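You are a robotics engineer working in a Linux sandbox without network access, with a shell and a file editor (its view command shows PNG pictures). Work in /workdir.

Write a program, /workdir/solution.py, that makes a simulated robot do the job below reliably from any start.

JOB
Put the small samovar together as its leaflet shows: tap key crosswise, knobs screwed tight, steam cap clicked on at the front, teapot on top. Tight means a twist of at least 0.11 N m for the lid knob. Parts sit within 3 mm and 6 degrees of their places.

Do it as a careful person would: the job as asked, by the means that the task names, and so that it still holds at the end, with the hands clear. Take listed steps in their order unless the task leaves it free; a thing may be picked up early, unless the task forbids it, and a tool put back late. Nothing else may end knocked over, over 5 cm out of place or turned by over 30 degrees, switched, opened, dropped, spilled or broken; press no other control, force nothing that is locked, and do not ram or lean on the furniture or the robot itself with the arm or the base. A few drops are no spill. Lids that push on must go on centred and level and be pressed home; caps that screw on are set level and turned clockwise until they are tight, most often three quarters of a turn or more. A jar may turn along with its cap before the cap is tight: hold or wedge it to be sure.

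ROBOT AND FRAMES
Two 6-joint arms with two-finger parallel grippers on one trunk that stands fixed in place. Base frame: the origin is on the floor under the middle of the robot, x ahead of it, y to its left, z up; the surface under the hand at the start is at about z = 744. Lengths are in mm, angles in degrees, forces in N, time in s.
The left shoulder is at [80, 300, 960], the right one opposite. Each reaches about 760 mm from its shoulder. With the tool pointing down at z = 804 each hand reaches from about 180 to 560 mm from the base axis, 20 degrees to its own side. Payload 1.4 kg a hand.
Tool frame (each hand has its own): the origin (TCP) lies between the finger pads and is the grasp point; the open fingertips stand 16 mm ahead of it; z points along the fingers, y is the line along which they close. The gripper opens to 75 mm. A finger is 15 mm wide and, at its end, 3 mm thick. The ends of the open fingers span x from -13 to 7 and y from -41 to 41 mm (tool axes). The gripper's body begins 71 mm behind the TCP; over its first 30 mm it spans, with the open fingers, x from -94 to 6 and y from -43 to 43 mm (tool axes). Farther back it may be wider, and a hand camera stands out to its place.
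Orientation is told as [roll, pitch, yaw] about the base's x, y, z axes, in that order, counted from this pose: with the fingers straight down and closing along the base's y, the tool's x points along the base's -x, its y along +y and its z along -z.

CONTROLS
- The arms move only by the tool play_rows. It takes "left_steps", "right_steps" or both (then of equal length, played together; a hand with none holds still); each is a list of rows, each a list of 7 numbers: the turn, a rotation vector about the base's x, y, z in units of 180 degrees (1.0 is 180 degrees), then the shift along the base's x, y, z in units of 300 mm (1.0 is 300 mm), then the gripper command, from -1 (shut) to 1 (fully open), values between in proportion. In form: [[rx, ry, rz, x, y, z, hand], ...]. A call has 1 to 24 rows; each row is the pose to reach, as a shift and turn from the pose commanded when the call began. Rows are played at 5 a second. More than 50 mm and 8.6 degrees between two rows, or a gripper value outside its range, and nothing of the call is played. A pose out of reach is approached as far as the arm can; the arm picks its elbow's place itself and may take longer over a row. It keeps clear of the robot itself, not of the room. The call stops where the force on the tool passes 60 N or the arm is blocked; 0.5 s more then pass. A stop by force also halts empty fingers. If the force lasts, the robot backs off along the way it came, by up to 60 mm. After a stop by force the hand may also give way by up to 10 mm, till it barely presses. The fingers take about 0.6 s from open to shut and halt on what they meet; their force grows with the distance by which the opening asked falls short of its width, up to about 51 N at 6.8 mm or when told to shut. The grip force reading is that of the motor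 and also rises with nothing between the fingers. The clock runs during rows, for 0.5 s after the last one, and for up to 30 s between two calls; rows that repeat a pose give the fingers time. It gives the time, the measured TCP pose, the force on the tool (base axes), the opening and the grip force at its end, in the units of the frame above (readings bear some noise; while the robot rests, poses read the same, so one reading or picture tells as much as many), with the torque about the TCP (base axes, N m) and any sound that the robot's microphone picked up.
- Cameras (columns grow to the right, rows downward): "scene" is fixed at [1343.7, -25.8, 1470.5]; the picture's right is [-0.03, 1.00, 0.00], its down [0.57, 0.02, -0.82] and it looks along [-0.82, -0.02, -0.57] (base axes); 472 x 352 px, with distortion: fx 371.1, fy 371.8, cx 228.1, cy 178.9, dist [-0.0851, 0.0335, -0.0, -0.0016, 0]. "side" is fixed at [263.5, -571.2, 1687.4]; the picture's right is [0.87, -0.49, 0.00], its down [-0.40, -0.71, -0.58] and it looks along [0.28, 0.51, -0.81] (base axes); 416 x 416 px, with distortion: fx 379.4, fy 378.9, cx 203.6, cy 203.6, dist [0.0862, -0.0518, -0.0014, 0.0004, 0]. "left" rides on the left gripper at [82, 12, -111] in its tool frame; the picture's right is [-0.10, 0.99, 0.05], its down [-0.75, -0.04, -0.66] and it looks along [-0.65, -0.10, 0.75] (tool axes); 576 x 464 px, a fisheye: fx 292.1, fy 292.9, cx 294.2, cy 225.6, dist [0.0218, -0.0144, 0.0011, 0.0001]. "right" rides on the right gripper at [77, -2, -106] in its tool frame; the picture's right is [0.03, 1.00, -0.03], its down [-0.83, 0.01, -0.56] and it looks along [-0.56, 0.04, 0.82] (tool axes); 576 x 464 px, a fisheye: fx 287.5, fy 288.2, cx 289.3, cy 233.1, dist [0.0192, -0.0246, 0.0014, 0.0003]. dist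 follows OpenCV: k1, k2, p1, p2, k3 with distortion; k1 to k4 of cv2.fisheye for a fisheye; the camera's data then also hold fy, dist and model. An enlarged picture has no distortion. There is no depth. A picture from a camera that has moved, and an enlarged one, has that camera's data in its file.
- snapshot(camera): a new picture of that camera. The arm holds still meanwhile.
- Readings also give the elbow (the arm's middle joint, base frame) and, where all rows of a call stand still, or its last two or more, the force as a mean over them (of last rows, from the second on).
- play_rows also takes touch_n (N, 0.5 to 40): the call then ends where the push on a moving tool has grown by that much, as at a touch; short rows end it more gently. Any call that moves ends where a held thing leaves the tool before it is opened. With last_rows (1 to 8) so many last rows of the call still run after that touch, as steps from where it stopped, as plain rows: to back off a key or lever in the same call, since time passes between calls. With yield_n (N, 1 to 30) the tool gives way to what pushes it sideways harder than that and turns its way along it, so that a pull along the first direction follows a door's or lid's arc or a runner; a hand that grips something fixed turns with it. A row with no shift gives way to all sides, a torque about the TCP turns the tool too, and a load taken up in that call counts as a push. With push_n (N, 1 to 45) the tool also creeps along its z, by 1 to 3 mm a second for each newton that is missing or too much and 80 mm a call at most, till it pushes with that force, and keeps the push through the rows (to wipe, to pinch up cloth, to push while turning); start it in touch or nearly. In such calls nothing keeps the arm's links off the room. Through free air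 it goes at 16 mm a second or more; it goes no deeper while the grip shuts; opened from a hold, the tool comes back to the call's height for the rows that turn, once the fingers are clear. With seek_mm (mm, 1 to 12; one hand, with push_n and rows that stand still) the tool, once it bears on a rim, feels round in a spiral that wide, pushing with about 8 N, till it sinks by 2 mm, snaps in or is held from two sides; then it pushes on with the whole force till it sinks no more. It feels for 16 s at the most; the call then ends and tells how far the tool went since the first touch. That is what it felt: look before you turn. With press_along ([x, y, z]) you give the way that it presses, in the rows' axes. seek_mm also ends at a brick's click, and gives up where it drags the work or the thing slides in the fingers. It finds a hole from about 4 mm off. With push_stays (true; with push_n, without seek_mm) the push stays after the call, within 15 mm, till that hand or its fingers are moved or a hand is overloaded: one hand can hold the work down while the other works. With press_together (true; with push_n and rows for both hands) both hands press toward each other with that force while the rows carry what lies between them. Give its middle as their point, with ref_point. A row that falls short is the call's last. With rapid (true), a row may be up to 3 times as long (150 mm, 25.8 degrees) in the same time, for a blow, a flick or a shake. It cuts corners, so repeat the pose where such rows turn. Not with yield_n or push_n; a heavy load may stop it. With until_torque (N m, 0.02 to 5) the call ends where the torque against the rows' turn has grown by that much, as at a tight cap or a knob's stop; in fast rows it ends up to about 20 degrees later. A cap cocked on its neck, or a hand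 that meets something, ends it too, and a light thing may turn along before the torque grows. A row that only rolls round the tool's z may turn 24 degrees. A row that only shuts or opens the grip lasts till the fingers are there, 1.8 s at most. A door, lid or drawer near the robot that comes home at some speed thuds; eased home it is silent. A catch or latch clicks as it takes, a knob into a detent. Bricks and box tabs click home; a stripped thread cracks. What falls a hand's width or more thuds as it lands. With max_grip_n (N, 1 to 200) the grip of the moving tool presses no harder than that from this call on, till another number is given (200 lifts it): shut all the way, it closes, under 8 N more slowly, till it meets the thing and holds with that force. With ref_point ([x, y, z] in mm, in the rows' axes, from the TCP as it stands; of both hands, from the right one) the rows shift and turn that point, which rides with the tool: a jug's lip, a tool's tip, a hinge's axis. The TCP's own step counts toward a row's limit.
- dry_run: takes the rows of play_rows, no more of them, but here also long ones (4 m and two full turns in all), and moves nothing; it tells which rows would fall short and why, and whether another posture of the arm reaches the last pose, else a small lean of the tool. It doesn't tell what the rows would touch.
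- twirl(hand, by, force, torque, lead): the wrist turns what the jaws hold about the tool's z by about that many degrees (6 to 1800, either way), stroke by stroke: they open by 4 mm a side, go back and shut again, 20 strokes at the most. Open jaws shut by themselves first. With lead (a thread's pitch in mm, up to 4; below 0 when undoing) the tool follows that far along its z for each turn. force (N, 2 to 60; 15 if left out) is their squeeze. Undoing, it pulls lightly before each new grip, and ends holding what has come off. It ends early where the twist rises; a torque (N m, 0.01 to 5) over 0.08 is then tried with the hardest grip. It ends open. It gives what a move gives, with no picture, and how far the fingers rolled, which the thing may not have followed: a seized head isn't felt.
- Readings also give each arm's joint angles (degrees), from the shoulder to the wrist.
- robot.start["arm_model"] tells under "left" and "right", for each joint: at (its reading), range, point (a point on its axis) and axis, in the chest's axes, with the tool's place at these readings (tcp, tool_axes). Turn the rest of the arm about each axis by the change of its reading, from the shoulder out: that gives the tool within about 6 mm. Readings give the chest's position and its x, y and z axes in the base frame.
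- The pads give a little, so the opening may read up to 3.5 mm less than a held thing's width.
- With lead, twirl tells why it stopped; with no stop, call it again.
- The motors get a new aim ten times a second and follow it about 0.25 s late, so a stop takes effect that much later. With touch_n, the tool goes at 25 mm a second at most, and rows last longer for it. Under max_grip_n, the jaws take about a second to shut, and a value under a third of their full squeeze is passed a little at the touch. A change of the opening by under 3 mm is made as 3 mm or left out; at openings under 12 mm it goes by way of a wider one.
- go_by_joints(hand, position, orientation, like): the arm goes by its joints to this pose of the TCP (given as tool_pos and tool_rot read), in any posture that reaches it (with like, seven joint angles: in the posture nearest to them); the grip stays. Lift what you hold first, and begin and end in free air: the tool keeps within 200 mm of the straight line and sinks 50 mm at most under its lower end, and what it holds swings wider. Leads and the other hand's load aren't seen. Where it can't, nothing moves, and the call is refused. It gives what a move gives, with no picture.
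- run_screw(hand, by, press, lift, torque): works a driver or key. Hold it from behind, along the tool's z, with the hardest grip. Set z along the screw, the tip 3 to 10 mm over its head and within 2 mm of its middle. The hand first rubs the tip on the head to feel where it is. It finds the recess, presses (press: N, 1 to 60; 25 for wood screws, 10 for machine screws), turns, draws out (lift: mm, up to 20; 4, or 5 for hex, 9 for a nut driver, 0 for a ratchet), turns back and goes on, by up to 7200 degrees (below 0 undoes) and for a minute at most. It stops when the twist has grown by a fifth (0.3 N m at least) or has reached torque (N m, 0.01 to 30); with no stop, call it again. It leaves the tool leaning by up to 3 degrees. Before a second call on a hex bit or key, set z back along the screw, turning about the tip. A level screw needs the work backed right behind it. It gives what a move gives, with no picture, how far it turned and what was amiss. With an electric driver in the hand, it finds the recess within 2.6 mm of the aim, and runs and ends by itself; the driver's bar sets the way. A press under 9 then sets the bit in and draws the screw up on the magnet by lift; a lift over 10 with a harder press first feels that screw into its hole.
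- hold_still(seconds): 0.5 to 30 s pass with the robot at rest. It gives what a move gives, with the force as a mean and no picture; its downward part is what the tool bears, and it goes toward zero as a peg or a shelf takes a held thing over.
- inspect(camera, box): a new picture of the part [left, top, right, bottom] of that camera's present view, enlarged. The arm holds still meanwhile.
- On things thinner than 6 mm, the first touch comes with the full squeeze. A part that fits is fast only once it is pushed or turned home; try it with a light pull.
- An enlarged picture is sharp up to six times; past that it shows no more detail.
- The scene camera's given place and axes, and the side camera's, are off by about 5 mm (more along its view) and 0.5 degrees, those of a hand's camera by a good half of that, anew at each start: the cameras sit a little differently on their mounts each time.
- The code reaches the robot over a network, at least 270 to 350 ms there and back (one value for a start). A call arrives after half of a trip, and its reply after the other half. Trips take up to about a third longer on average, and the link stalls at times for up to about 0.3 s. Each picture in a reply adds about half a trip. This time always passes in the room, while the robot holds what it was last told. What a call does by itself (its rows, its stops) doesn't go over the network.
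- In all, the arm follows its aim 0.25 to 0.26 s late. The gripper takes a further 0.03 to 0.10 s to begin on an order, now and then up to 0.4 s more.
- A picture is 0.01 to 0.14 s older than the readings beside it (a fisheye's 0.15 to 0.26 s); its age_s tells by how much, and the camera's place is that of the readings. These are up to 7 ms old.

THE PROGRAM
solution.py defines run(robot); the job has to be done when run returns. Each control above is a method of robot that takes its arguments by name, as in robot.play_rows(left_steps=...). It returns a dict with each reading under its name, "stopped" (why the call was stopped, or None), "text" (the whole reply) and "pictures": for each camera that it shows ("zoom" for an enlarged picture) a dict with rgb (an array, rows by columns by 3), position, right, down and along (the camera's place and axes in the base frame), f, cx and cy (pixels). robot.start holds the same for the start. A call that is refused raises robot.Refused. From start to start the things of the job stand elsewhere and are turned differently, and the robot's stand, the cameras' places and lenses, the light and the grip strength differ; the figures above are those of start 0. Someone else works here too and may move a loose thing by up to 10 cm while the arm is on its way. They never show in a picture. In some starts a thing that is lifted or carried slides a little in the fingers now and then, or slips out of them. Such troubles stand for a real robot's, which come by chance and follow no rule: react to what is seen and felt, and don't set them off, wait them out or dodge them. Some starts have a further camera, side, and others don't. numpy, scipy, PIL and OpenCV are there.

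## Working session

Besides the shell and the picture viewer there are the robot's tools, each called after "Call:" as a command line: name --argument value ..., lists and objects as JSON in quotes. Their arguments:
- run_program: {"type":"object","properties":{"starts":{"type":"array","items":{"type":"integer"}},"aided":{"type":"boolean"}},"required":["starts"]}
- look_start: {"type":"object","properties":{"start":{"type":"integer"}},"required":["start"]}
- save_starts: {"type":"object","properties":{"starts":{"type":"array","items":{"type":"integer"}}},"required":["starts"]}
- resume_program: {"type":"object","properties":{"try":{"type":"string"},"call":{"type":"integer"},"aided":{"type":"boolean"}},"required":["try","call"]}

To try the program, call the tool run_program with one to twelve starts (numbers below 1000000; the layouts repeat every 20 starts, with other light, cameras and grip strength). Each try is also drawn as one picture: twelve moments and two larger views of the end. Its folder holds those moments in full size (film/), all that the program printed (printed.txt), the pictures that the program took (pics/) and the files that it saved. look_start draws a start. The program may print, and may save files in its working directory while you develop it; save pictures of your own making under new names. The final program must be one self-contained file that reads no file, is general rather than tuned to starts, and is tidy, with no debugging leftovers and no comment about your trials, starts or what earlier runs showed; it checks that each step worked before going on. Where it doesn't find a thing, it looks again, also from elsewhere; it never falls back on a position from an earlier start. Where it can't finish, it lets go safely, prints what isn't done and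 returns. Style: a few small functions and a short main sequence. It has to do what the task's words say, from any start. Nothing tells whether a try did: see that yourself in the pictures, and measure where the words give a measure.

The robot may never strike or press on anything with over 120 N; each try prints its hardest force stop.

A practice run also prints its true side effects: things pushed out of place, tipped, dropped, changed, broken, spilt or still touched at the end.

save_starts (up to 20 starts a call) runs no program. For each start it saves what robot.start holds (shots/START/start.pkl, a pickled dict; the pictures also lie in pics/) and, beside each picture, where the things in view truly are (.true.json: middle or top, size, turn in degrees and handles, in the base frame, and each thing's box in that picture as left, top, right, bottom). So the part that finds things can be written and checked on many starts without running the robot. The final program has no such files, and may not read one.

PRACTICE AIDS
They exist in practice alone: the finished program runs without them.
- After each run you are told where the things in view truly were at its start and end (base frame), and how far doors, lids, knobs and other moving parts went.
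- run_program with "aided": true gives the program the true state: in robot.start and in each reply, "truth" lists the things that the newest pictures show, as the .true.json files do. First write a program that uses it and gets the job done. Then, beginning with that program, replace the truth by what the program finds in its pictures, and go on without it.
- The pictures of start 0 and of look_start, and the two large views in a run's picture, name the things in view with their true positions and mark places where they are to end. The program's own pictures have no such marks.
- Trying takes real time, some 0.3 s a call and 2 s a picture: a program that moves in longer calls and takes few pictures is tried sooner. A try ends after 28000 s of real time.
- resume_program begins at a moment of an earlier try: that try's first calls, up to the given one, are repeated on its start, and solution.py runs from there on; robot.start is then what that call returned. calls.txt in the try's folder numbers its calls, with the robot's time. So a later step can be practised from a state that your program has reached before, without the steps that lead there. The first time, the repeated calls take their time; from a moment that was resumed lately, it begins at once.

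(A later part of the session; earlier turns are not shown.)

```bash
cd /workdir; cat src/g_sight.py
```

```text
# ---------------------------------------------------------------- finding things

def in_sight(picture, points):
    """The pixels of some points, and which of the points the picture shows."""
    pixels = picture.project(points)
    seen = ((pixels > 0) & (pixels < picture.size - 1)).all(1)
    for shape, place in picture.blockers:
        seen[seen] = ~shape.hides(apply(inv(place), points[seen]), apply(inv(place), picture.pose[:3, 3]))
    return np.round(pixels).astype(int), seen


def tinted(picture, thing, pixels):
    return TINTS[thing.tint](*picture.rgb[pixels[:, 1], pixels[:, 0]].T / picture.brightness)


def likeness(picture, thing, T):
    """From 0 to 1: how much of a thing would be in sight at this pose, and how far the picture has its colour there."""
    centre = apply(T, thing.shape.centre)
    if norm(centre - picture.pose[:3, 3]) > 500 and any(norm(centre - place) < 15 for place in thing.not_at):
        return 0.0
    if any(norm(centre - apply(place, shape.centre)) < 0.4 * shape.radius for shape, place in picture.blockers):
        return 0.0
    pixels, seen = in_sight(picture, apply(T, thing.shape.core.skin))
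    return min(tinted(picture, thing, pixels[seen]).sum() / len(seen) / 0.7, 1.0)


def resting_spread(T, height=0.8):
    """How far the pose of a thing that rests on the table may be from one that was guessed."""
    return [30, 30, height, 1.5, 1.5, 30] if T[2, 2] > 0.99 else [30, 30, max(height, 2.5), 10, 10, 20]


def search(bench, picture, thing, middle, reach, height=0.8):
    """The best fit of a thing that rests, in any of its ways, within reach of a point of the table."""
    picture, shape = bench.blocked(picture, thing), bench.figure(thing)
    cell = max(0.14 * norm(picture.pose[:3, 3] - middle), shape.radius)
    count = int(np.ceil(2 * reach / cell))
    steps = (np.arange(count) - (count - 1) / 2) * 2 * reach / count
    places = [np.r_[middle[:2] + [x, y], bench.level + BOARD_TOP * bool(thing.parent)] for x in steps for y in steps]
    best = Fit(np.eye(4))
    for tilt in thing.tilts:
        period = 360 if tilt else 0 if shape.marks else thing.period
        guesses = [thing.resting(tilt, turn, place) for place in places for turn in np.arange(0, period or 1, 15)]
        starts = []
        for T, _ in candidates(picture, shape.core, guesses, 1.2 * reach / count, level=True)[:200]:
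            if len(starts) < 8 and likeness(picture, thing, T) > 0.5:
                starts.append(2 * [bench.grounded(thing, T, picture.pose[:3, 3])])
        fit = locate([picture], shape, starts, lambda T: resting_spread(T, height), 180,
                     lambda f: f.match * likeness(picture, thing, f.pose))
        fit.match *= likeness(picture, thing, fit.pose)
        best = max(best, fit, key=lambda f: f.match)
    return best


def view_of(bench, camera, point, radius):
    """An enlarged picture from a fixed camera."""
    lens = bench.fixed[camera]
    picture = enlarge(bench.robot, camera, lens, apply(inv(lens.pose), point), radius)
    picture.pose[:3, 3], picture.blockers = lens.pose[:3, 3], [(TRUNK, np.eye(4))]
    return picture


def find_samovar(bench):
    """Finds the samovar, and with it the table's height. The fixed cameras' places are made to agree on it."""
    fits, middle, first = {}, np.array([460.0, -50.0, bench.level + 60]), bench.body.pose is None
    height = 12 if first else 0.8
    for camera in bench.fixed:
        rough = search(bench, view_of(bench, camera, middle, 360), bench.body, middle, 270, height)
        if rough.match > 0.1:
            place = apply(rough.pose, BODY.core.centre)
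            fits[camera] = search(bench, view_of(bench, camera, place, 150), bench.body, place, 50, height)
    best = max(fits.values(), key=lambda f: f.match, default=Fit(np.eye(4)))
    if best.match > FAIR:
        bench.update(bench.body, upright(best.pose, BODY))
    elif first:
        raise Trouble("the samovar is not to be seen")
    if first:
        bench.level = best.pose[2, 3]
        for camera, fit in fits.items():
            bench.fixed[camera].pose[:3, 3] += gap(fit.pose, best.pose)[:3] * (fit.match > FAIR)


def find_board(bench, board, side):
    """Finds the blue board on one side of the samovar by its colour, then by its edges."""
    middle = np.r_[bench.body.pose[:2, 3] + [0, 300 * side], bench.level + BOARD_TOP]
    steps = np.arange(-260, 261, 4.0)
    grid = middle + np.array([(x, y, 0) for y in steps for x in steps])
    votes, pictures = np.zeros(len(grid), np.float32), []
    for camera in bench.fixed:
        pictures.append(bench.blocked(view_of(bench, camera, middle, 300), board))
        pixels, seen = in_sight(pictures[-1], grid)
        votes[seen] += tinted(pictures[-1], board, pixels[seen]) - 0.25
    found = []
    for turn in range(-180, 0, 3):
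        inside = (abs(apply(spin(-turn), grid - middle)[:, :2]) < [102, 135]).all(1)
        scores = cv2.filter2D(votes.reshape(len(steps), -1), -1, np.float32(inside).reshape(len(steps), -1),
                              borderType=cv2.BORDER_CONSTANT)
        found.append((scores.max(), turn, scores.argmax()))
    _, turn, k = max(found)
    T = pose(rot(turn * UP), grid[k] - BOARD_TOP * UP)
    board.pose = refine(pictures[:1], board.shape, T, T, [5, 5, 0.5, 0.2, 0.2, 2], (3, 2, 1.5, 1)).pose


def upright(T, shape):
    """A pose stood upright about the shape's middle."""
    return about(apply(T, shape.centre), rotvec(swing(T[:3, 2], UP))) @ T


def see(bench, arm, thing, reach=8.0, turns=0, detail=None, anchor=True):
    """Looks at a standing thing with a hand's camera. With anchor that puts the hand's pose right, else the thing's.

    reach and turns tell how far it may be from where it is thought to be; detail is a ball to enlarge as well.
    """
    shape, standing = bench.figure(thing), thing.pose[2, 2] > 0.98
    pictures = [bench.blocked(arm.look(thing.centre, 0.9 * shape.radius + reach), thing)]
    steps = min(turns, 90) // 15 * (thing is bench.key)
    twists = 15 * np.arange(-steps, steps + 1) if standing or not turns else (0, -14, 14, 166, 180, 194)
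    guesses = [about(thing.centre, twist * UP) @ thing.pose for twist in twists]
    spread = np.r_[np.full(3, reach), 3, 3, 5] if standing else np.r_[np.full(3, reach), 3 + np.full(3, min(turns, 7))]
    fit, before = fit_near(pictures[0], shape, guesses, reach, spread, turns * standing), arm.pose
    loose = thing.parent and not thing.seated
    if fit.match < (thing.fair if loose else FAIR) or loose and fit.match < GOOD and likeness(pictures[0], thing, fit.pose) < 0.3:
        return Fit(fit.pose)
    if detail:
        pictures.append(bench.blocked(arm.look(apply(fit.pose @ inv(thing.pose), detail[0]), detail[1]), thing))
        fit = refine(pictures, shape, explore(pictures, shape, fit.pose, fit.pose, spread, 2.5), fit.pose, spread, (1.5, 1.0), 400)
    if standing:
        doubt = np.linalg.inv(fit.information + np.diag(1 / spread ** 2))[3:5, 3:5]
        arm.learn_level(fit.pose[:3, 2], 6 * doubt + 0.15 * np.eye(2))
        for picture in pictures:
            picture.move(arm.pose @ inv(before))
        T = arm.pose @ inv(before) @ fit.pose
        fit = refine(pictures, shape, T, upright(T, shape), [reach, reach, reach, 0.3, 0.3, 5], (1.5, 1.0), 400)
    step = anchor * (apply(thing.pose, shape.core.centre) - apply(fit.pose, shape.core.centre))
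    if norm(arm.offset + step) > 40 or arm.knows_errors and norm(step[:2]) > 18:  # it is the thing that has moved
        moving = bench.body if thing.seated else thing
        bench.update(moving, shift(*-step[:2]) @ moving.pose)
        step[:2] = 0
    arm.offset = arm.offset + step
    bench.update(thing, thing.unspun(shift(*step) @ fit.pose, thing.pose))
    return fit


def spot(bench, arm, thing, reach, turns, detail=None):
    """Sees a part of the samovar, and looks farther round if it is not where it was."""
    if see(bench, arm, thing, reach, turns, detail).match < FAIR and see(bench, arm, thing, 45, 30, detail).match < FAIR:
        raise Trouble(f"the {thing.name} is not where it was")


def see_held(bench, arm, reach=3.0):
    """Looks at the thing in a hand and notes how it sits between the fingers."""
    thing, tool = arm.held, arm.pose
    picture = bench.blocked(arm.look(apply(tool @ arm.hold, thing.shape.centre), 0.9 * thing.shape.radius + reach + 4), thing)
    axes = np.kron(np.eye(2), tool[:3, :3])
    spread = axes @ np.diag([reach, 1.5, reach, 2, 4 + reach / 2, 2]) ** 2 @ axes.T
    pivots = (0, -10, 10) if reach > 5 else (0,)
    fit = fit_near(picture, thing.shape, [tool @ pose(rot([0, a, 0])) @ arm.hold for a in pivots], reach, spread, 12)
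    if fit.match > FAIR:
        arm.hold = thing.unspun(inv(arm.pose) @ fit.pose, arm.hold)
    return fit


def find(bench, thing):
    """Finds a loose part with the fixed cameras: where it was last, or by its board."""
    best = Fit(np.eye(4))
    for place, camera in itertools.product([thing.home.pose[:3, 3], *thing.last_near], bench.fixed):
        place = np.r_[place[:2], bench.level]
        if (camera, *place) not in bench.views:
            bench.views[(camera, *place)] = view_of(bench, camera, place, 200)
        best = max(best, search(bench, bench.views[(camera, *place)], thing, place, 175), key=lambda f: f.match)
        if best.match > GOOD:
            break
    if best.match > (GOOD if thing.sure or thing.not_at else FAIR):
        thing.pose, thing.sure = best.pose, best.match > GOOD
    return best


def find_nearby(bench, arm, thing, place, reach):
    """Looks for a loose part near a place with a hand's camera. Tells whether it is there."""
    place = np.r_[place[:2], bench.level + BOARD_TOP]
    fit = search(bench, arm.look(place, reach + thing.shape.radius), thing, place, reach, 5)
    if fit.match > thing.fair + 0.1:
        thing.pose = fit.pose
    return thing.pose is fit.pose


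def survey(bench):
    """Finds everything on the table, the large things first."""
    bench.views.clear()
    find_samovar(bench)
    for board, side in zip(bench.boards, (1, -1)):
        find_board(bench, board, side)
    for thing in sorted(bench.parts, key=lambda t: -t.shape.radius):
        if not thing.seated and not bench.holder(thing):
            find(bench, thing)
```

```bash
cd /workdir; cat src/h_steps.py; cat tools/build.sh; cat dev/r1.py
```

```text
# ---------------------------------------------------------------- handling

TIGHT = 0.11  # N m


def parking(arm):
    return aimed(65 * arm.side, 25, [230, 630 * arm.side, 1060])


def make_way(arm):
    """Takes an arm from its starting pose up and out of the cameras' view."""
    up = aimed(heading(arm.pose[:3, 3] - arm.base), 25, [*arm.pose[:2, 3], 1060])
    arm.follow(glide([arm.pose, up, aimed(30 * arm.side, 25, [370, 480 * arm.side, 1060]), parking(arm)], arm.base), 45)


def travel(bench, arm, goal):
    """Takes a hand to a goal by a clear way."""
    arm.follow(route(bench, arm, goal), 40)


def parked(arm):
    return norm(gap(arm.pose, parking(arm))[:3]) < 60


def park(bench, arm):
    if not parked(arm):
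        travel(bench, arm, parking(arm))


def overlook(bench, arm, turn):
    """Takes a hand to where its camera has the whole samovar in view."""
    base = bench.body.pose[:3, 3]
    bearing = heading(base - arm.base) + turn
    tools = np.array([aimed(bearing, 35, base + rot(bearing * UP) @ [-back, 0, 290]) for back in range(120, 400, 10)])
    travel(bench, arm, tools[np.minimum(posture(arm.base, tools)[0], 6).argmax()])


def get_bearings(bench, arm):
    """Learns an arm's errors from two looks at the samovar, before it goes near anything."""
    for turn in (25, -20):
        overlook(bench, arm, turn)
        if arm.finger_match < 0.33:
            arm.find_fingers()
        if see(bench, arm, bench.body, 45, 180).match > FAIR:
            arm.knows_errors = True


def clasp(arm, thing, tool, width):
    """Shuts the fingers on a thing, at a tool pose close by. Gives the thing's pose in the tool's frame."""
    if not arm.settle(tool, 1.0):
        raise Trouble("the fingers have met something")
    hold, arm.width = inv(arm.pose) @ thing.pose, width
    arm.set_grip(0, max_grip_n=thing.squeeze)
    if abs(arm.opening + 1.5 - width) > 3.5:
        raise Trouble(f"the fingers have missed the {thing.name}")
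    return hold


def take_hold(arm, thing, tool, width):
    arm.hold = clasp(arm, thing, tool, width)
    arm.held = thing


def lookout(bench, place):
    """The arm and the tool pose that give the clearest view of a place on the table."""
    options, obstacles = [], bench.obstacles(with_boards=False)
    for arm in bench.arms:
        tools = np.array([aimed(heading(place - arm.base) + turn, lean, place) @ shift(-18, 0, -172)
                          for turn in range(-80, 81, 20) for lean in range(-30, 51, 10)])
        sight = place + np.linspace(0.15, 0.9, 12)[:, None] * ((tools @ arm.mount)[:, None, :3, 3] - place)
        room = np.minimum(posture(arm.base, tools)[0], clearance(bench, arm, tools, WIDE_OPEN, obstacles)[:, 0] - 15)
        merit = room + 0.3 * distance_of(sight, np.zeros(12), obstacles) - 20 * tools[:, 2, 2] - norm(place - arm.base) / 50
        options += [(m, arm, tool) for m, tool in zip(merit[room > 4], tools[room > 4])]
    return max(options, key=lambda option: option[0], default=(0, None, None))[1:]


def call_up(bench, arm):
    """Gets an arm ready for work, and the other one out of its way."""
    if not bench.other(arm).claim:
        park(bench, bench.other(arm))
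    if not arm.knows_errors:
        get_bearings(bench, arm)


def seek(bench, thing):
    """Looks for a missing part with the hands' cameras, in the likeliest places first."""
    hints = [*thing.last_near, thing.home.pose[:3, 3]]
    places = [np.r_[hints[0][:2] + [x, y], bench.level] for x in range(-360, 361, 120) for y in range(-600, 601, 120)]
    places.sort(key=lambda place: min(norm((place - hint)[:2]) for hint in hints))
    for place in [p for p in places if 170 < p[0] < 720 and norm((p - bench.body.pose[:3, 3])[:2]) > 45][:14]:
        arm, tool = lookout(bench, place)
        if arm:
            call_up(bench, arm)
            travel(bench, arm, tool)
            if find_nearby(bench, arm, thing, place, 90):
                return
    raise Trouble("it is nowhere to be seen")


def make_out(bench, arm, thing, reach):
    """Finds a thing with the camera of a hand that has come for it."""
    if thing is bench.body:
        spot(bench, arm, thing, reach, 25)
    elif thing.seated:
        misfit(bench, arm, thing, reach)
    elif see(bench, arm, thing, reach, 180).match < FAIR:
        if not any(find_nearby(bench, arm, thing, thing.centre, wider) for wider in (45, 120)):
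            thing.not_at.append(thing.centre)
            thing.lose(thing.centre)
            raise Trouble("it is not where it was")
    thing.sure = True


def misfit(bench, arm, thing, reach=15.0):
    """Looks at a seated part and at what it sits on. Gives the angle by which it is turned from its place."""
    for at_parent, at_thing in [((reach, 25), (6, 25)), ((45, 85), (35, 180))][not thing.sure:]:
        spot(bench, arm, thing.parent, *at_parent)
        if see(bench, arm, thing, *at_thing, anchor=False).match > FAIR:
            break
    else:
        if not (thing.sure or thing.done or thing.tight):
            thing.lose(thing.centre)
        thing.sure = False
        raise Trouble("it is not to be seen on its seat")
    error, fast = gap(thing.goal, thing.pose), thing.done or thing.tight or thing.fastens and thing.sure
    thing.sure = True
    if norm(error[:3]) > 6 + thing.rest * thing.fastens and not fast:
        thing.seated = False
        raise Trouble("it does not sit in its place")
    return wrap(error[5], thing.period) if thing.period else 0


def visit(bench, thing, planner):
    """Brings a hand, with open fingers, to where it sees the grasp that a planner picks. Gives the planner's move."""
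    move = planner(bench, thing)
    if move.cost > 50:
        raise OutOfReach(f"no grasp of the {thing.name} is in reach")
    call_up(bench, move.arm)
    travel(bench, move.arm, vantage(thing.pose @ move.grasp, move.width))
    move.arm.set_grip(move.width + PLAY)
    return move


def approach(bench, thing, planner):
    """Brings a hand just short of the grasp that a planner picks. Gives the planner's move."""
    for reach in (25, 15, 15, 15, 15):
        expected, move = thing.pose, visit(bench, thing, planner)
        arm = move.arm
        make_out(bench, arm, thing, reach)
        tools = np.array([thing.pose @ move.grasp])
        room = min(posture(arm.base, tools)[0][0], clearance(bench, arm, tools, arm.grip, [])[0, 0] + 6)
        if norm(gap(expected, thing.pose)) < 5 and room > 1:
            break
    else:
        raise Trouble("it does not lie still")
    travel(bench, arm, backed_off(thing.pose @ move.grasp, move.width, 26))
    arm.settle(backed_off(thing.pose @ move.grasp, move.width, 22), 2.0)
    if see(bench, arm, thing).match < FAIR:
        raise Trouble("it is not to be seen from close by")
    arm.creep(backed_off(thing.pose @ move.grasp, move.width, 20))
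    return move


def pick(bench, thing):
    """Takes a part up for its next move, and gives that move."""
    move = approach(bench, thing, plan)
    take_hold(move.arm, thing, thing.pose @ move.grasp, move.width)
    thing.seated = False
    move.arm.move(raised(move.arm.pose, 32))
    see_held(bench, move.arm, 6)
    return move


def placing(bench, arm, goal, rise, skews):
    """The pose, of all that look like a goal or are skewed from it, in which the held thing is easiest to set down."""
    goals = np.array([[goal @ spin(skew + turn) for turn in range(0, 360, arm.held.period or 5)] for skew in skews])
    costs = [awkwardness(bench, arm, arm.held, alike[0], alike @ inv(arm.hold), arm.width, rise) + cost
             for cost, alike in zip(skews.values(), goals)]
    return goals.reshape(-1, 4, 4)[np.argmin(costs)]


def let_go(arm):
    """Takes back any push and opens the fingers."""
    if arm.held and not arm.held.seated:
        arm.held.pose = arm.pose @ arm.hold
    arm.held, arm.claim = None, []
    arm.ease()
    arm.set_grip(arm.width + PLAY)


def release(arm):
    """Lets go and draws the hand back."""
    if arm.grip == 0:
        let_go(arm)
    arm.creep(arm.pose, backed_off(arm.pose, arm.width, 30), vantage(arm.pose, arm.width))


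def set_down(bench, arm, goal):
    """Sets the held thing down for a new grasp."""
    goal = placing(bench, arm, goal, 30, {0: 0})
    travel(bench, arm, raised(goal, 25) @ inv(arm.hold))
    see_held(bench, arm, 6)
    arm.settle(raised(goal, 10) @ inv(arm.hold), 1.2)
    arm.lower(goal @ inv(arm.hold), 12)
    release(arm)


def line_up(bench, arm):
    """Brings the held part just over its seat. Gives the pose that it is to have there."""
    thing = arm.held
    turn = inv(thing.goal) @ placing(bench, arm, thing.goal, thing.depth + 25, thing.skews)

    def over(height):
        return raised(thing.goal @ turn, thing.depth + height) @ inv(arm.hold)

    travel(bench, arm, over(30))
    for reach, turns in [(20, 30)] + 3 * [(5, 0)]:
        if see_held(bench, arm, 8).match < FAIR and see_held(bench, arm, 15).match < FAIR:
            raise Trouble("it is not to be seen between the fingers")
        spot(bench, arm, thing.parent, reach, turns, (thing.goal[:3, 3] + thing.depth * UP, 35))
        in_line = reach == 5 and norm(gap(arm.pose, over(7))[:2]) < 2.5
        arm.settle(over(7), 0.7 if in_line else 1.2)
        if in_line:
            break
    return thing.goal @ turn


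def sink(arm, tool):
    """Lowers the held part till the tool is at a pose, rubbing it round where it is held up. Gives the height left."""
    left, before = arm.lower(tool), np.inf
    while 2.5 < left < before - 1.5:
        arm.rub(raised(tool, left), 2.5)
        left, before = gap(tool, arm.pose)[2], left
        if left < before - 1.5:
            left = arm.lower(tool)
    if left < 4 and not arm.held.loose_fit:
        arm.rub(tool, 0)
    return gap(tool, arm.pose)[2]


def insert(bench, arm):
    """Sets the held part into its seat, as far as it goes without force."""
    thing = arm.held
    for attempt, distance in enumerate((0, 0, 1.5, 1.5, 1.5, 2.5, 2.5, 2.5)):
        aside = shift(*(rot(137.5 * attempt * UP) @ [distance, 0, 0]))
        goal = raised(line_up(bench, arm), thing.rest)
        left = sink(arm, aside @ goal @ inv(arm.hold))
        if left < 2.5:
            thing.pose, thing.seated = goal, True
            return
        arm.move(raised(arm.pose, max(thing.depth - thing.rest - left, 0) + 14))
    raise Trouble("it does not go into its seat")


def seat(bench, thing):
    """Takes a loose part to its seat, by way of stopovers if need be. Gives the arm that has set it there."""
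    if thing.pose is None:
        seek(bench, thing)
    for _ in range(4):
        if not bench.holder(thing):
            move = pick(bench, thing)
            if move.stopover is not None:
                set_down(bench, move.arm, move.stopover)
    arm = bench.holder(thing)
    if not arm:
        raise Trouble("no grasp suits its seat")
    insert(bench, arm)
    release(arm)
    return arm


def steady(bench, part, planner):
    """Has one hand hold the samovar by a handle, for the other one to work at a part."""
    move = approach(bench, bench.body, partial(plan_hold, part=part, planner=planner))
    tool = bench.body.pose @ move.grasp
    clasp(move.arm, bench.body, tool, move.width)
    move.arm.claim = [tool, vantage(tool, move.width)]


def draw_closer(bench):
    """Slides the samovar by a handle to where the hands reach it better."""
    move = approach(bench, bench.body, plan_drag)
    hold = clasp(move.arm, bench.body, bench.body.pose @ move.grasp, move.width)
    move.arm.creep(move.stopover @ inv(hold))
    bench.update(bench.body, move.stopover)
    release(move.arm)


def stroke(bench, arm, sweep, drift):
    """Turns the held knob clockwise and leads it back by its drift. Near the thread's end it goes in short steps and
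    braces the lid against turning along. Tells whether the twist has stayed well over TIGHT."""
    knob, start = arm.held, arm.pose
    angle, excess, last = 0, 0.0, knob.turned >= FREE_THREAD
    brace, against = 1.0 * last, unit(np.cross(UP, knob.centre - bench.lid.centre))
    while angle < sweep + 12 * (excess > 0):
        step = sweep if not last else 2 if excess else 6
        path = [shift(*(-drift * a / sweep)) @ about(knob.centre, -a * UP) @ start for a in range(angle, angle + step + 1, 2)]
        arm.creep(*path, push=steadying(bench, knob, 7) + brace * against)
        angle, knob.turned = angle + step, knob.turned + step
        brace = np.clip(brace + 0.25 * gap(arm.pose, path[-1])[:3] @ against, -2, 6)
        excess = max(excess + arm.twist - 1.5 * TIGHT, 0) * last
        if excess > 0.15:
            return True
    return False


def wind(bench, knob, end):
    """Turns a knob on its stud, stroke by stroke, till it is tight or has turned by end degrees in all. Gives the arm."""
    move = approach(bench, knob, plan_strokes)
    arm, place = move.arm, knob.centre
    while True:
        take_hold(arm, knob, knob.pose @ move.grasp, move.width)
        knob.tight = stroke(bench, arm, min(move.sweep, end - knob.turned), (knob.centre - place)[:2])
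        if knob.tight or knob.turned >= end:
            release(arm)
            return arm
        let_go(arm)
        arm.follow([about(knob.centre, -a * UP) @ knob.pose @ move.grasp for a in range(move.sweep, -1, -5)], 9)
        if see(bench, arm, knob, anchor=False).match < FAIR:
            raise Trouble("it is not to be seen on its stud")


def screw_tight(bench, knob):
    """Runs a knob down its stud, then tightens it. Gives the arm."""
    if knob.turned < FREE_THREAD:
        wind(bench, knob, FREE_THREAD)
    steady(bench, knob, plan_strokes)
    arm = wind(bench, knob, knob.turned + FREE_THREAD)
    if not knob.tight:
        knob.sure = False
        raise Trouble("it does not come tight")
    knob.pose = knob.goal
    return arm


def press_home(bench, cap):
    """Presses the steam cap onto its vent, harder and harder till it clicks. Gives the arm.

    The grip slackens along with the push, so that the fingers cannot prise the cap off again.
    """
    steady(bench, cap, plan_press)
    move = approach(bench, cap, plan_press)
    arm = move.arm
    take_hold(arm, cap, cap.pose @ move.grasp, move.width)
    tool, force = raised(arm.pose, -2), 0
    while force < 8 or not bench.clicked and force < 60 and arm.load < 46:
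        force += 4
        arm.play(arm.rows([tool], 4, steadying(bench, cap, force)))
    for force in range(force - 4, -1, -4):
        arm.play(arm.rows([tool], 4, steadying(bench, cap, force)), max_grip_n=force + 4)
    release(arm)
    if not bench.clicked:
        raise Trouble("it has not clicked on")
    cap.pose = cap.goal
    return arm


def straighten(bench, thing, turn):
    """Turns a seated part about its axis. Any but the key is raised a little for that, and centred. Gives the arm."""
    lifted = thing is not bench.key
    step = np.r_[gap(thing.pose, thing.goal)[:2] * lifted, 0, 0, 0, turn]
    move = approach(bench, thing, partial(plan_turn, turn=turn))
    arm, start = move.arm, raised(thing.pose, 1.5 * lifted)
    take_hold(arm, thing, thing.pose @ move.grasp, move.width)
    if thing.loose_fit:
        see_held(bench, arm)
    path = [moved(start, share * step) @ inv(arm.hold) for share in np.linspace(0, 1, 8)]
    arm.creep(*path)
    arm.settle(path[-1], 0.7 if thing.loose_fit else 1.0)
    bench.update(thing, moved(thing.pose, step))
    release(arm)
    return arm


def sweep_round(bench, key):
    """Turns the seated key farther than a hand can turn with it: one finger pushes a wing along. Gives the arm."""
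    move = approach(bench, key, plan_sweep)
    arm, tool, wing = move.arm, key.pose @ move.grasp, key.pose[:3, 0]
    across, ahead = tool[:3, 1], np.cross(tool[:3, 1], UP)
    aside = -7.5 * across * np.sign(across @ (wing * (wing @ ahead) + 0.3 * bench.body.pose[:3, 1]))
    start = shift(*(aside - 26 * ahead)) @ tool
    arm.creep(raised(start, 20))
    arm.set_grip(25)
    arm.settle(start, 1.0)
    arm.creep(shift(*(aside + 4 * ahead)) @ tool)
    key.pose = key.pose @ spin(gap(key.pose, key.goal)[5])
    take_hold(arm, key, tool, 6)
    release(arm)
    return arm


def check_seat(bench, arm, thing):
    """Makes sure that a part sits in its place, and sets it straight if need be."""
    leeway = 1.2 if thing.done else 1.0
    for _ in range(9):
        if thing is bench.pot:
            overlook(bench, arm, 0)
        turn = misfit(bench, arm, thing)
        if max(abs(turn) / thing.turn_tolerance, norm(gap(thing.goal, thing.pose)[:2]) / thing.shift_tolerance) < leeway:
            if not thing.loose_fit:
                bench.update(thing, thing.goal @ spin(turn))
            return
        leeway = min(leeway + 0.15 * (abs(turn) < 15), 1.45)
        far_off = thing is bench.key and abs(turn) > 45
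        arm = sweep_round(bench, thing) if far_off else straighten(bench, thing, -np.clip(turn, -35, 35))
    raise Trouble("it does not sit straight")


def install(bench, thing):
    """Puts a part in its place, makes it fast and checks it."""
    arm = None if thing.seated else seat(bench, thing)
    if thing in bench.knobs and not thing.tight:
        arm = screw_tight(bench, thing)
    if thing is bench.cap and not bench.clicked:
        arm = press_home(bench, thing)
    check_seat(bench, arm or visit(bench, thing, plan_turn).arm, thing)
    for part in thing.disturbs:
        check_seat(bench, visit(bench, part, plan_turn).arm, part)
    for arm in bench.arms:
        if arm.claim:
            release(arm)


def withdraw(bench, arm):
    """Frees a hand from what it is at, and takes it out of the way."""
    for attempt in range(4):
        with contextlib.suppress(Trouble, bench.robot.Refused):
            if parked(arm):
                return
            if attempt % 2 or arm.held and not arm.held.seated:
                arm.move(raised(arm.pose, arm.held.depth + 15 if arm.held else 40))
            elif arm.grip == 0 or clearance(bench, arm, arm.pose[None], arm.opening, bench.obstacles())[0, 0] < 12:
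                release(arm)
            park(bench, arm)


def persist(bench, thing):
    """Installs a part. After any trouble the hands withdraw, and everything is looked for anew."""
    too_far = False
    while not thing.done:
        try:
            if too_far and norm(bench.body.pose[:2, 3] - HANDY) > 150:
                draw_closer(bench)
            install(bench, thing)
            thing.done = True
        except (Trouble, bench.robot.Refused) as trouble:
            print(f"{thing.name}: {trouble}")
            thing.failures, too_far = thing.failures + 1, isinstance(trouble, OutOfReach)
            if thing.failures > 6:
                raise
            for arm in sorted(bench.arms, key=lambda arm: len(arm.claim)):
                withdraw(bench, arm)
            survey(bench)


def finish(bench):
    """Puts back what a hand still holds, takes the hands clear and tells what is not done."""
    for arm in bench.arms:
        with contextlib.suppress(Trouble, bench.robot.Refused):
            if arm.held and not arm.held.seated:
                set_down(bench, arm, arm.held.pose)
        withdraw(bench, arm)
    missing = [thing.name for thing in bench.parts if not thing.done]
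    print("Not done: " + ", ".join(missing) if missing else "The samovar is put together.")


def run(robot):
    bench = Bench(robot)
    try:
        for arm in bench.arms:
            make_way(arm)
        survey(bench)
        for thing in bench.parts:
            persist(bench, thing)
    except (Trouble, robot.Refused) as trouble:
        print(f"Giving up: {trouble}")
    finish(bench)
#!/bin/bash
cd /workdir
cat src/[a-z]_*.py "$@" > solution.py
python -c "import solution"
def run(robot):
    trial(robot)
```

```bash
cd /workdir; cat dev/rig.py; cat tools/tr.sh; ls runs | tail -14; ls runs/037_start64
```

```text
# ================================================================ development rig
import os, pickle, time, traceback, sys
sys.path.insert(0,'/workdir/dev')
class M:
    def draw(pic,items,crop=None,size=480):
        k=size/max(pic.rgb.shape[:2]); im=cv2.resize(pic.rgb,None,fx=k,fy=k,interpolation=cv2.INTER_AREA if k<1 else cv2.INTER_CUBIC)
        for shape,T in items:
            P,W=outline(pic,shape,T,350)
            if not len(P): continue
            off,tr,_=pull(pic,T,P,W,1.0)
            for q,t in zip(pic.project(apply(T,P)),tr):
                cv2.circle(im,tuple(int(x) for x in np.round(((q+.5)*k-.5)*16)),14,(0,255,0) if t>.3 else (255,0,255),-1,cv2.LINE_AA,4)
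        return im
from proxy import Proxy
np.set_printoptions(precision=1, suppress=True, linewidth=200)
cv2.setNumThreads(1)
TN={'samovar':'small samovar','lid board':'samovar lid board','lid':'small samovar lid','crown':'samovar crown','teapot':'spotted teapot','teapot lid':'spotted teapot lid','lid knob 1':'lid knob','lid knob 2':'lid knob'}
class Rig: pass
RIG=Rig(); RIG.last=None; RIG.depth=0
def log(*a):
    with open('trace.txt','a') as f: print('%3d'%RIG.robot.n,'  '*RIG.depth,*a,file=f)
def fmt(v): return '['+' '.join('%.1f'%x for x in v)+']'
def true_of(thing,T):
    L=[t for t in (RIG.robot.truth or []) if t['name']==TN.get(thing.name,thing.name)]
    c=apply(T,thing.shape.centre)
    return min(L,key=lambda t:norm(t['centre']-c)) if L else None
def err(thing,T):
    t=true_of(thing,T)
    if t is None: return ''
    return 'err%s yaw%.0f tilt%.0f/%.0f'%(fmt(apply(T,thing.shape.centre)-t['centre']),wrap(heading(T[:,0])-t['yaw'],thing.period) if thing.period else 0,angle_between(T[:3,2],UP),t['tilt'])
def wrapped(name,after):
    f=globals()[name]
    def g(*a,**k):
        RIG.depth+=1
        try: r=f(*a,**k)
        finally: RIG.depth-=1
        after(r,*a,**k); return r
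    globals()[name]=g
def save_fit(tag,name,fit):
    if RIG.last is None: return
    pics,shape,T=RIG.last; os.makedirs('fits',exist_ok=True)
    im=np.hstack([cv2.resize(M.draw(p,[(shape,T)],size=480),(480,480)) for p in pics]).copy()
    cv2.putText(im,'%d %s %s %.2f'%(RIG.robot.n,tag,name,fit.match),(4,16),0,.55,(255,255,0),2)
    cv2.imwrite('fits/%03d_%s_%s.jpg'%(RIG.robot.n,tag,name.replace(' ','')),im[...,::-1])
def _refine(r,pics,shape,*a,**k): RIG.last=([copy.copy(p) for p in pics],shape,r.pose)
wrapped('refine',_refine)
def _see(r,bench,arm,thing,*a,**k):
    log('see',arm.hand[0],thing.name,'%.2f/%d'%(r.match,r.points),'off',fmt(arm.offset),'slack',fmt(arm.slack[2:]),err(thing,thing.pose)); save_fit('see',thing.name,r)
    RIG.robot.note(dict(call='see',n=RIG.robot.n,thing=thing.name,hand=arm.hand,match=r.match,rel=inv(RIG.last[0][0].pose)@RIG.last[2],tool=arm.pose,read=arm.read,mount=arm.mount,pose=thing.pose))
wrapped('see',_see)
def _held(r,bench,arm,*a,**k):
    t=arm.held; T=arm.pose@arm.hold; h=arm.hold
    log('held',t.name,'%.2f/%d'%(r.match,r.points),'hold',fmt(apply(h,t.shape.centre)),'axis',fmt(100*h[:3,2]),'to goal',fmt(np.r_[apply(inv(t.goal),T[:3,3]),rotvec(swing(UP,T[:3,2]))[:2],wrap(heading(T[:,0])-heading(t.goal[:,0]),t.period) if t.period else 0])); save_fit('held',t.name,r)
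    RIG.robot.note(dict(call='held',n=RIG.robot.n,thing=t.name,hand=arm.hand,match=r.match,rel=inv(RIG.last[0][0].pose)@RIG.last[2],tool=arm.pose,read=arm.read,mount=arm.mount,pose=T))
wrapped('see_held',_held)
wrapped('find',lambda r,b,t,*a,**k:log('find',t.name,'%.2f'%r.match,err(t,r.pose)))
wrapped('find_samovar',lambda r,b:log('samovar',err(b.body,b.body.pose),'level %.1f'%b.level))
wrapped('find_board',lambda r,b,t,s:log(t.name,err(t,t.pose)))
wrapped('plan',lambda m,b,t:log('plan',t.name,m.arm.hand,'lean',m.lean,'w',m.width,'cost %.1f'%m.cost,'stopover'*(m.stopover is not None)))
_play=Arm.play
def play(s,aims,**o):
    steps=[gap(s.aim,T) for T in aims]
    try: r=_play(s,aims,**o)
    except Trouble as e: log('TROUBLE',e,s.reply['stopped']); raise
    R=s.reply; h=s.hand
    extra=[l for l in R['text'].split('\n') if l and not l.startswith(('time_s','left','right','chest'))]
    if RIG.quiet and not extra: return r
    log('play',h[0],len(steps),fmt(steps[-1]),o or '','g%.0f'%s.grip,'-> open %.1f'%s.opening,'F',fmt(R[h+'_force']),'Mz %.2f'%R[h+'_moment'][2],*extra); return r
Arm.play=play
RIG.quiet=0
def quiet(name):
    f=getattr(Arm,name)
    def g(s,T,*a,**k):
        RIG.quiet+=1; n=RIG.robot.n
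        try: r=f(s,T,*a,**k)
        finally: RIG.quiet-=1
        log(name,s.hand[0],'x%d'%(RIG.robot.n-n),'left',fmt(gap(s.pose,T)),'sag',fmt(s.sag[:3]),'' if r is True else r if r is False else '%.1f'%r); return r
    setattr(Arm,name,g)
quiet('settle'); quiet('lower')
_creep=Arm.creep
def creep(s,*path,push=None,**k):
    if push is None: return _creep(s,*path,**k)
    RIG.quiet+=push is not None
    try: _creep(s,*path,push=push,**k)
    finally: RIG.quiet-=push is not None
    if push is not None: log('push',fmt(gap(path[-1],s.pose)[[0,1,2,5]]),'F',fmt(s.reply[s.hand+'_force']),'Mz',s.reply[s.hand+'_moment'][2],truths(TN.get(s.held.name,s.held.name) if s.held else 'steam cap','small samovar lid','small samovar',near=s.pose[:3,3]))
Arm.creep=creep
ARM_KEYS='claim sag aim width offset slack doubt mount told_mount hold grip knows_errors finger_match'.split()
def state(b):
    return dict(n=RIG.robot.n,level=b.level,sounds=list(b.sounds),things={t.name:{k:getattr(t,k) for k in('pose','seated','sure','done','turned','last_near','tight')} for t in(b.body,*b.boards,*b.parts)},
           arms=[{**{k:getattr(a,k) for k in ARM_KEYS},'read':a.read,'opening':a.opening,'held':a.held and a.held.name} for a in b.arms])
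def restore(b,d):
    b.level=d['level']; b.sounds[:]=d.get('sounds',[]); N={t.name:t for t in(b.body,*b.boards,*b.parts)}
    for n,v in d['things'].items(): N[n].__dict__.update(v)
    for a,v in zip(b.arms,d['arms']): a.__dict__.update(v); a.held=N.get(v['held'])
    return N
def checkpoint(b,tag,**extra):
    pickle.dump(dict(state(b),start=RIG.start,extra=extra),open('cp_%03d.pkl'%RIG.robot.n,'wb')); log('=== checkpoint',tag)
def cased(name):
    f=globals()[name]
    def g(b,arm,*a,**k):
        s=state(b); r=f(b,arm,*a,**k)
        RIG.robot.note(dict(call='case',fn=name,hand=arm.hand,args=[x.name if isinstance(x,Thing) else x for x in a],kw=k,before=s,after=state(b),match=r.match)); return r
    globals()[name]=g
cased('see'); cased('see_held')
def begin(robot,resume=None):
    RIG.robot=robot=Proxy(robot); RIG.start={'pictures':robot.start['pictures']} if not resume else None
    if not resume: return Bench(robot),None
    d=pickle.load(open(resume,'rb')); RIG.start=d['start']; robot.n=d['n']
    now=robot.hold_still(seconds=0.5); robot.start={**now,**d['start']}
    Arm.find_fingers=lambda s:None
    b=Bench(robot); restore(b,d)
    return b,d['extra']
def truths(*names,near=np.zeros(3)):
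    L=[min(c,key=lambda t:norm(t['centre']-near)) for n in names for c in [[t for t in RIG.robot.truth or [] if t['name']==n]] if c]
    return ' | '.join('%d %d %d y%d t%d'%(*t['centre'],t['yaw'],t['tilt']) for t in L)

def _mis(r,b,arm,t,*a,**k):
    log('MISFIT',t.name,fmt([*gap(t.goal,t.pose)[:3],r]),'true',truths(TN.get(t.name,t.name),near=t.centre),'/',truths(TN.get(t.parent.name,t.parent.name)),'/',truths('small samovar'))
wrapped('misfit',_mis)
RIG.inplan=0; _ph=plan_hold
def plan_hold(*a,**k):
    RIG.inplan=1
    try: return _ph(*a,**k)
    finally: RIG.inplan=0
for _n in('plan_hold','plan_drag','plan_turn','plan_press','plan_strokes','plan_sweep'): wrapped(_n,lambda m,b,t,_n=_n,**k:RIG.inplan and _n!='plan_hold' or log(_n,t.name,m.arm.hand,'lean',m.lean,'w',m.width,'cost %.1f'%m.cost,getattr(m,'sweep','')))
wrapped('find_nearby',lambda r,b,a,t,*x:(log('nearby',t.name,r,r and err(t,t.pose)),save_fit('near',t.name,Fit(None,r))))
wrapped('straighten',lambda r,b,t,a:log('STRAIGHTENED',t.name,'%.1f'%a))
wrapped('screw_tight',lambda r,b,t:log('TIGHT',t.name,t.turned))
wrapped('steady',lambda r,b,t,p:checkpoint(b,t.name+' steadied'))
wrapped('wind',lambda r,b,t,e:checkpoint(b,t.name+' wound'))
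wrapped('withdraw',lambda r,b,a:log('withdrawn',a.hand))
wrapped('survey',lambda r,b:checkpoint(b,'survey'))
wrapped('seat',lambda r,b,t:checkpoint(b,t.name+' seated'))
wrapped('persist',lambda r,b,t:(checkpoint(b,t.name+' done'),log('time',RIG.robot.st['time_s'],'real %d'%(time.time()-RIG.t0),'cpu %d'%time.process_time())))
RIG.t0=time.time()
_print=print
def print(*a,**k):
    _print(*a,**k)
    if not k: log('PRINT',*a)
_install=install
def install(b,t):
    if t.failures>RIG.patience: t.failures=99; raise Trouble('enough')
    _install(b,t)
RIG.patience=3
def trial(robot,names=None,resume=None):
    b,_=begin(robot,resume)
    try:
        if not resume:
            for a in b.arms: make_way(a)
            survey(b)
        for t in b.parts:
            if not names or t.name in names: persist(b,t)
    except (Trouble,robot.Refused) as e: print('Giving up',e)
    except Exception: log(traceback.format_exc()); raise
    finish(b)
#!/bin/bash
# tr.sh run from to [grep]
awk -v a=$2 -v b=$3 '$1>=a && $1<=b' /workdir/runs/${1/_/_start}/trace.txt | grep -E "${4:-.}" | sed 's/  */ /g; s/ slack \[[^]]*\]//; s/ sag \[[^]]*\]//; s/ t0//g' | cut -c1-${5:-170}
035_start62
036_start62
037_start61
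037_start64
037_start65
037_start67
037_start68
037_start72
037_start73
037_start75
037_start80
037_start88
037_start89
037_start92
calls.txt
cp_017.pkl
cp_053.pkl
cp_055.pkl
cp_094.pkl
cp_096.pkl
cp_130.pkl
cp_237.pkl
cp_251.pkl
cp_270.pkl
cp_276.pkl
cp_330.pkl
cp_411.pkl
cp_422.pkl
cp_443.pkl
cp_470.pkl
cp_483.pkl
cp_494.pkl
cp_510.pkl
cp_534.pkl
film
film.png
fits
log.pks
pics
printed.txt
solution.py
trace.txt
```

```bash
cd /workdir; tools/tr.sh 037_64 470 540 . 260; cat /tmp/fa.py 2>/dev/null
```

```text
470 play l 24 [-2.7 20.7 47.9 1.1 0.9 0.2] g64 -> open 64.0 F [-0.1 0.0 -0.3] Mz 0.01
470 === checkpoint lid knob 2 done
470 time 1279.2 real 2432 cpu 80
470 plan steam cap right lean -40 w 18.7 cost 7.3 
471 play l 22 [-240.3 712.6 113.8 13.5 39.9 151.7] g64 -> open 64.0 F [-2.4 -2.7 -4.3] Mz -0.04
472 play l 2 [-17.7 49.3 7.9 -2.1 0.9 10.9] g64 -> open 64.0 F [2.0 3.4 3.4] Mz -0.01
473 TROUBLE the right arm has stopped short: stopped in row 10 (right hand): the arm was blocked; the commanded pose is now the measured one stopped in row 10 (right hand): the arm was blocked; the commanded pose is now the measured one
473 PRINT steam cap: the right arm has stopped short: stopped in row 10 (right hand): the arm was blocked; the commanded pose is now the measured one
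473 withdrawn left
474 play r 17 [-10.9 -280.9 216.4 -14.3 -66.4 -91.0] g63 -> open 63.2 F [-0.7 2.9 -2.1] Mz 0.08 stops so far: 1
474 withdrawn right
478 samovar err[13.6 -9.2 7.6] yaw1 tilt0/0 level 734.3
480 lid board 
482 teapot board err[14.7 -10.7 1.3] yaw1 tilt0/0
483 find teapot 0.54 err[13.4 -9.7 1.7] yaw0 tilt0/0
483 find crown 0.51 err[13.6 -9.5 1.3] yaw0 tilt0/0
483 find teapot lid 0.69 err[13.6 -11.0 1.5] yaw0 tilt0/0
483 find steam cap 0.50 err[13.6 -9.4 1.8] yaw0 tilt0/0
483 === checkpoint survey
483 plan steam cap right lean -40 w 18.7 cost 7.7 
484 TROUBLE the right arm has stopped short: stopped in row 19 (right hand): the arm was blocked (forearm on something outside); the commanded pose is now the measured one stopped in row 19 (right hand): the arm was blocked (forearm on something outside); the 
484 PRINT steam cap: the right arm has stopped short: stopped in row 19 (right hand): the arm was blocked (forearm on something outside); the commanded pose is now the measured one
484 withdrawn left
485 play r 18 [-14.6 -265.1 219.0 -8.1 -69.3 -97.4] g63 -> open 63.2 F [-1.2 4.1 -3.9] Mz 0.08 stops so far: 2
485 withdrawn right
489 samovar err[13.0 -8.9 7.6] yaw1 tilt0/0 level 734.3
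491 lid board 
493 teapot board err[12.6 -10.8 1.3] yaw3 tilt0/0
494 find teapot 0.54 err[13.4 -9.7 1.7] yaw0 tilt0/0
494 find crown 0.49 err[13.6 -9.5 1.3] yaw0 tilt0/0
494 find teapot lid 0.69 err[13.6 -11.0 1.5] yaw0 tilt0/0
494 find steam cap 0.50 err[13.6 -9.4 1.8] yaw0 tilt0/0
494 === checkpoint survey
494 plan steam cap right lean -40 w 18.7 cost 7.9 
495 play r 19 [-1.1 268.7 -236.3 10.2 75.3 97.3] g63 -> open 63.2 F [-2.1 -10.5 15.5] Mz 0.01 the right forearm leant on something, up to 26 N stops so far: 2
496 play r 1 [0.0 0.0 0.0 0.0 0.0 0.0] g33 -> open 33.2 F [-1.5 -8.7 14.1] Mz -0.02 the right forearm leant on something, up to 25 N stops so far: 2
497 see r steam cap 0.59/349 off [25.7 -11.5 0.6] err[13.6 -9.4 1.8] yaw0 tilt0/0
498 TROUBLE the right arm has stopped short: stopped in row 4 (right hand): the arm was blocked (forearm on something outside); the commanded pose is now the measured one stopped in row 4 (right hand): the arm was blocked (forearm on something outside); the co
498 PRINT steam cap: the right arm has stopped short: stopped in row 4 (right hand): the arm was blocked (forearm on something outside); the commanded pose is now the measured one
498 withdrawn left
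499 play r 5 [9.0 6.4 18.3 -0.3 -1.5 0.1] g33 -> open 33.2 F [-0.7 0.3 -0.6] Mz 0.03 the right forearm leant on something, up to 7 N hardest press of base, trunk or arm so far: 43 N stops so far: 3
500 play r 24 [-6.1 5.7 50.5 0.4 1.3 -0.1] g33 -> open 33.2 F [0.4 -0.4 0.0] Mz 0.03 hardest press of base, trunk or arm so far: 43 N stops so far: 3
501 play r 17 [-76.3 -283.8 193.6 5.0 -55.6 -94.9] g33 -> open 33.2 F [0.3 -2.8 1.8] Mz 0.08 hardest press of base, trunk or arm so far: 43 N stops so far: 3
501 withdrawn right
505 samovar err[13.6 -8.8 7.6] yaw0 tilt0/0 level 734.3
507 lid board 
509 teapot board err[14.7 -10.8 1.3] yaw1 tilt0/0
510 find teapot 0.54 err[13.4 -9.7 1.7] yaw0 tilt0/0
510 find crown 0.50 err[13.6 -9.5 1.3] yaw0 tilt0/0
510 find teapot lid 0.69 err[13.6 -11.0 1.5] yaw0 tilt0/0
510 find steam cap 0.50 err[13.6 -9.4 1.8] yaw0 tilt0/0
510 === checkpoint survey
510 plan steam cap right lean -40 w 18.7 cost 11.6 
511 play r 14 [6.5 249.8 -236.8 32.7 61.0 63.7] g33 -> open 33.2 F [0.6 0.1 1.0] Mz -0.04 hardest press of base, trunk or arm so far: 43 N stops so far: 3
512 see r steam cap 0.60/334 off [24.4 -10.1 -1.5] err[13.6 -9.4 1.8] yaw0 tilt0/0
513 play r 3 [-8.3 -2.7 -40.2 0.0 0.1 -0.0] g33 -> open 33.2 F [-3.9 1.7 2.7] Mz -0.02 hardest press of base, trunk or arm so far: 43 N stops so far: 3
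514 play r 15 [-1.3 -0.2 -3.8 -0.0 0.0 -0.0] g33 -> open 33.2 F [1.0 -0.2 -0.8] Mz -0.04 hardest press of base, trunk or arm so far: 43 N stops so far: 3
515 play r 17 [9.8 -0.1 2.5 -1.5 -2.2 -0.3] g33 -> open 33.2 F [-0.5 -0.1 0.4] Mz 0.01 hardest press of base, trunk or arm so far: 43 N stops so far: 3
515 settle r x2 left [1.0 0.3 -0.1 -0.0 -0.2 -0.1] 
516 see r steam cap 0.65/543 off [23.8 -10.2 -0.7] err[13.6 -9.4 1.8] yaw0 tilt0/0
517 play r 15 [-0.6 -0.0 -2.1 -0.2 0.5 0.0] g33 -> open 33.2 F [1.5 -1.3 -0.7] Mz 0.02 hardest press of base, trunk or arm so far: 43 N stops so far: 3
518 play r 19 [-6.8 -1.0 -18.8 -0.0 0.0 -0.0] g33 -> open 33.2 F [-0.2 0.3 0.7] Mz 0.00 hardest press of base, trunk or arm so far: 43 N stops so far: 3
519 play r 15 [0.8 0.0 -0.1 -0.1 -0.2 -0.1] g33 -> open 33.2 F [1.1 0.4 -0.9] Mz -0.02 hardest press of base, trunk or arm so far: 43 N stops so far: 3
519 settle r x2 left [0.6 0.3 0.5 -0.0 -0.2 -0.0] 
520 play r 1 [0.0 0.0 0.0 0.0 0.0 0.0] {'max_grip_n': 200.0} g0 -> open 18.0 F [-1.2 -0.6 -0.2] Mz -0.02 hardest press of base, trunk or arm so far: 43 N stops so far: 3
521 play r 5 [-0.5 -0.3 32.1 -0.1 0.3 0.1] g0 -> open 18.0 F [0.9 0.2 -3.1] Mz -0.03 hardest press of base, trunk or arm so far: 43 N stops so far: 3
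522 held steam cap 0.68/476 hold [-2.8 0.1 13.8] axis [64.6 0.1 -76.4] to goal [198.1 -193.3 -120.9 -0.2 0.2 0.0]
523 TROUBLE the right arm has stopped short: stopped in row 4 (right hand): the arm was blocked (forearm on something outside); the commanded pose is now the measured one stopped in row 4 (right hand): the arm was blocked (forearm on something outside); the co
523 PRINT steam cap: the right arm has stopped short: stopped in row 4 (right hand): the arm was blocked (forearm on something outside); the commanded pose is now the measured one
523 withdrawn left
524 play r 5 [9.8 0.1 26.1 -1.6 -2.4 -0.3] g0 -> open 18.0 F [0.9 -1.4 -0.3] Mz -0.06 the right forearm leant on something, up to 5 N hardest press of base, trunk or arm so far: 43 N stops so far: 4
525 play r 15 [1.4 -254.4 235.1 -26.9 -64.9 -68.7] g0 -> open 18.0 F [1.3 -2.7 1.5] Mz 0.08 hardest press of base, trunk or arm so far: 43 N stops so far: 4
525 withdrawn right
529 samovar err[12.6 -9.2 7.6] yaw0 tilt0/0 level 734.3
531 lid board 
533 teapot board err[12.7 -12.2 1.3] yaw3 tilt0/0
534 find teapot 0.55 err[13.4 -9.7 1.6] yaw0 tilt0/0
534 find crown 0.48 err[13.6 -9.4 1.3] yaw0 tilt0/0
534 find teapot lid 0.69 err[13.6 -11.0 1.5] yaw0 tilt0/0
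534 === checkpoint survey
534 PRINT steam cap: enough
534 PRINT Giving up enough
534 withdrawn left
535 play r 17 [-13.0 246.6 -277.8 31.0 63.3 63.1] g0 -> open 18.0 F [0.7 0.1 1.0] Mz -0.01 hardest press of base, trunk or arm so far: 43 N stops so far: 4
536 held steam cap 0.70/477 hold [-2.8 0.1 13.8] axis [64.5 0.3 -76.4] to goal [201.3 -180.8 -123.0 -1.7 -2.2 0.0]
537 play r 17 [0.1 -0.0 -15.0 0.1 -0.0 0.0] g0 -> open 18.0 F [-0.3 0.0 0.0] Mz -0.01 hardest press of base, trunk or arm so far: 43 N stops so far: 4
538 play r 17 [-10.2 0.3 -0.9 1.5 2.5 0.3] g0 -> open 18.0 F [-0.7 -0.3 -0.4] Mz 0.00 hardest press of base, trunk or arm so far: 43 N stops so far: 4
538 settle r x2 left [0.1 -0.7 -1.1 0.2 0.1 -0.2] 
539 play r 15 [0.0 -0.0 -3.4 0.0 0.0 -0.0] g0 -> open 18.0 F [1.1 1.1 0.0] Mz -0.03 hardest press of base, trunk or arm so far: 43 N stops so far: 4
540 play r 15 [0.0 -0.0 -4.5 0.0 0.0 -0.0] g0 -> open 18.0 F [-0.2 0.5 0.2] Mz -0.01 hardest press of base, trunk or arm so far: 43 N stops so far: 4
import sys; sys.path[:0]=['/workdir','/workdir/dev']
import numpy as np, pickle, solution as S
from proxy import read_log
from scipy.spatial.transform import Rotation
np.set_printoptions(precision=0,suppress=True,linewidth=200)
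SH={'samovar':S.BODY,'lid':S.LID,'tap key':S.KEY,'lid knob 1':S.KNOB,'lid knob 2':S.KNOB,'teapot':S.POT,'crown':S.CROWN}
for run,calls in (('033_start89',(439,440,441,445,476,477,497)),):
    L=read_log(f'runs/{run}/log.pks')
    for n in calls:
        c=[e for e in L if e['call']=='case' and e['after']['n']<=n][-1]['after']; a=c['arms'][1]
        e=[e for e in L if e.get('n')==n and 'st' in e][0]; st=e['st']
        T=S.pose(Rotation.from_euler('xyz',st['right_tool_rot'],degrees=True).as_matrix()@S.DOWN,st['right_tool_pos'])
        sh=np.array([60,-300,960.]); T=S.shift(*a['offset'])@S.bent(sh,T,a['slack'])
        P=S.posture(sh+a['offset'],T)[1]
        print(n,T[:3,3],'joints',np.array(st['right_joint angles']),P.tolist() and P.ravel(),'elbow',np.array(st['right_elbow']))
        pts=np.vstack([P[0]*.5+P[1]*.5,P[1],(P[1]+P[2])/2,P[2],S.apply(T,[(-44,0,-133),(-44,0,-100)])])
        for k,s in SH.items():
            d=s.distance(S.apply(S.inv(c['things'][k]['pose']),pts),150)
            if d.min()<70: print('    ',k,d)
```

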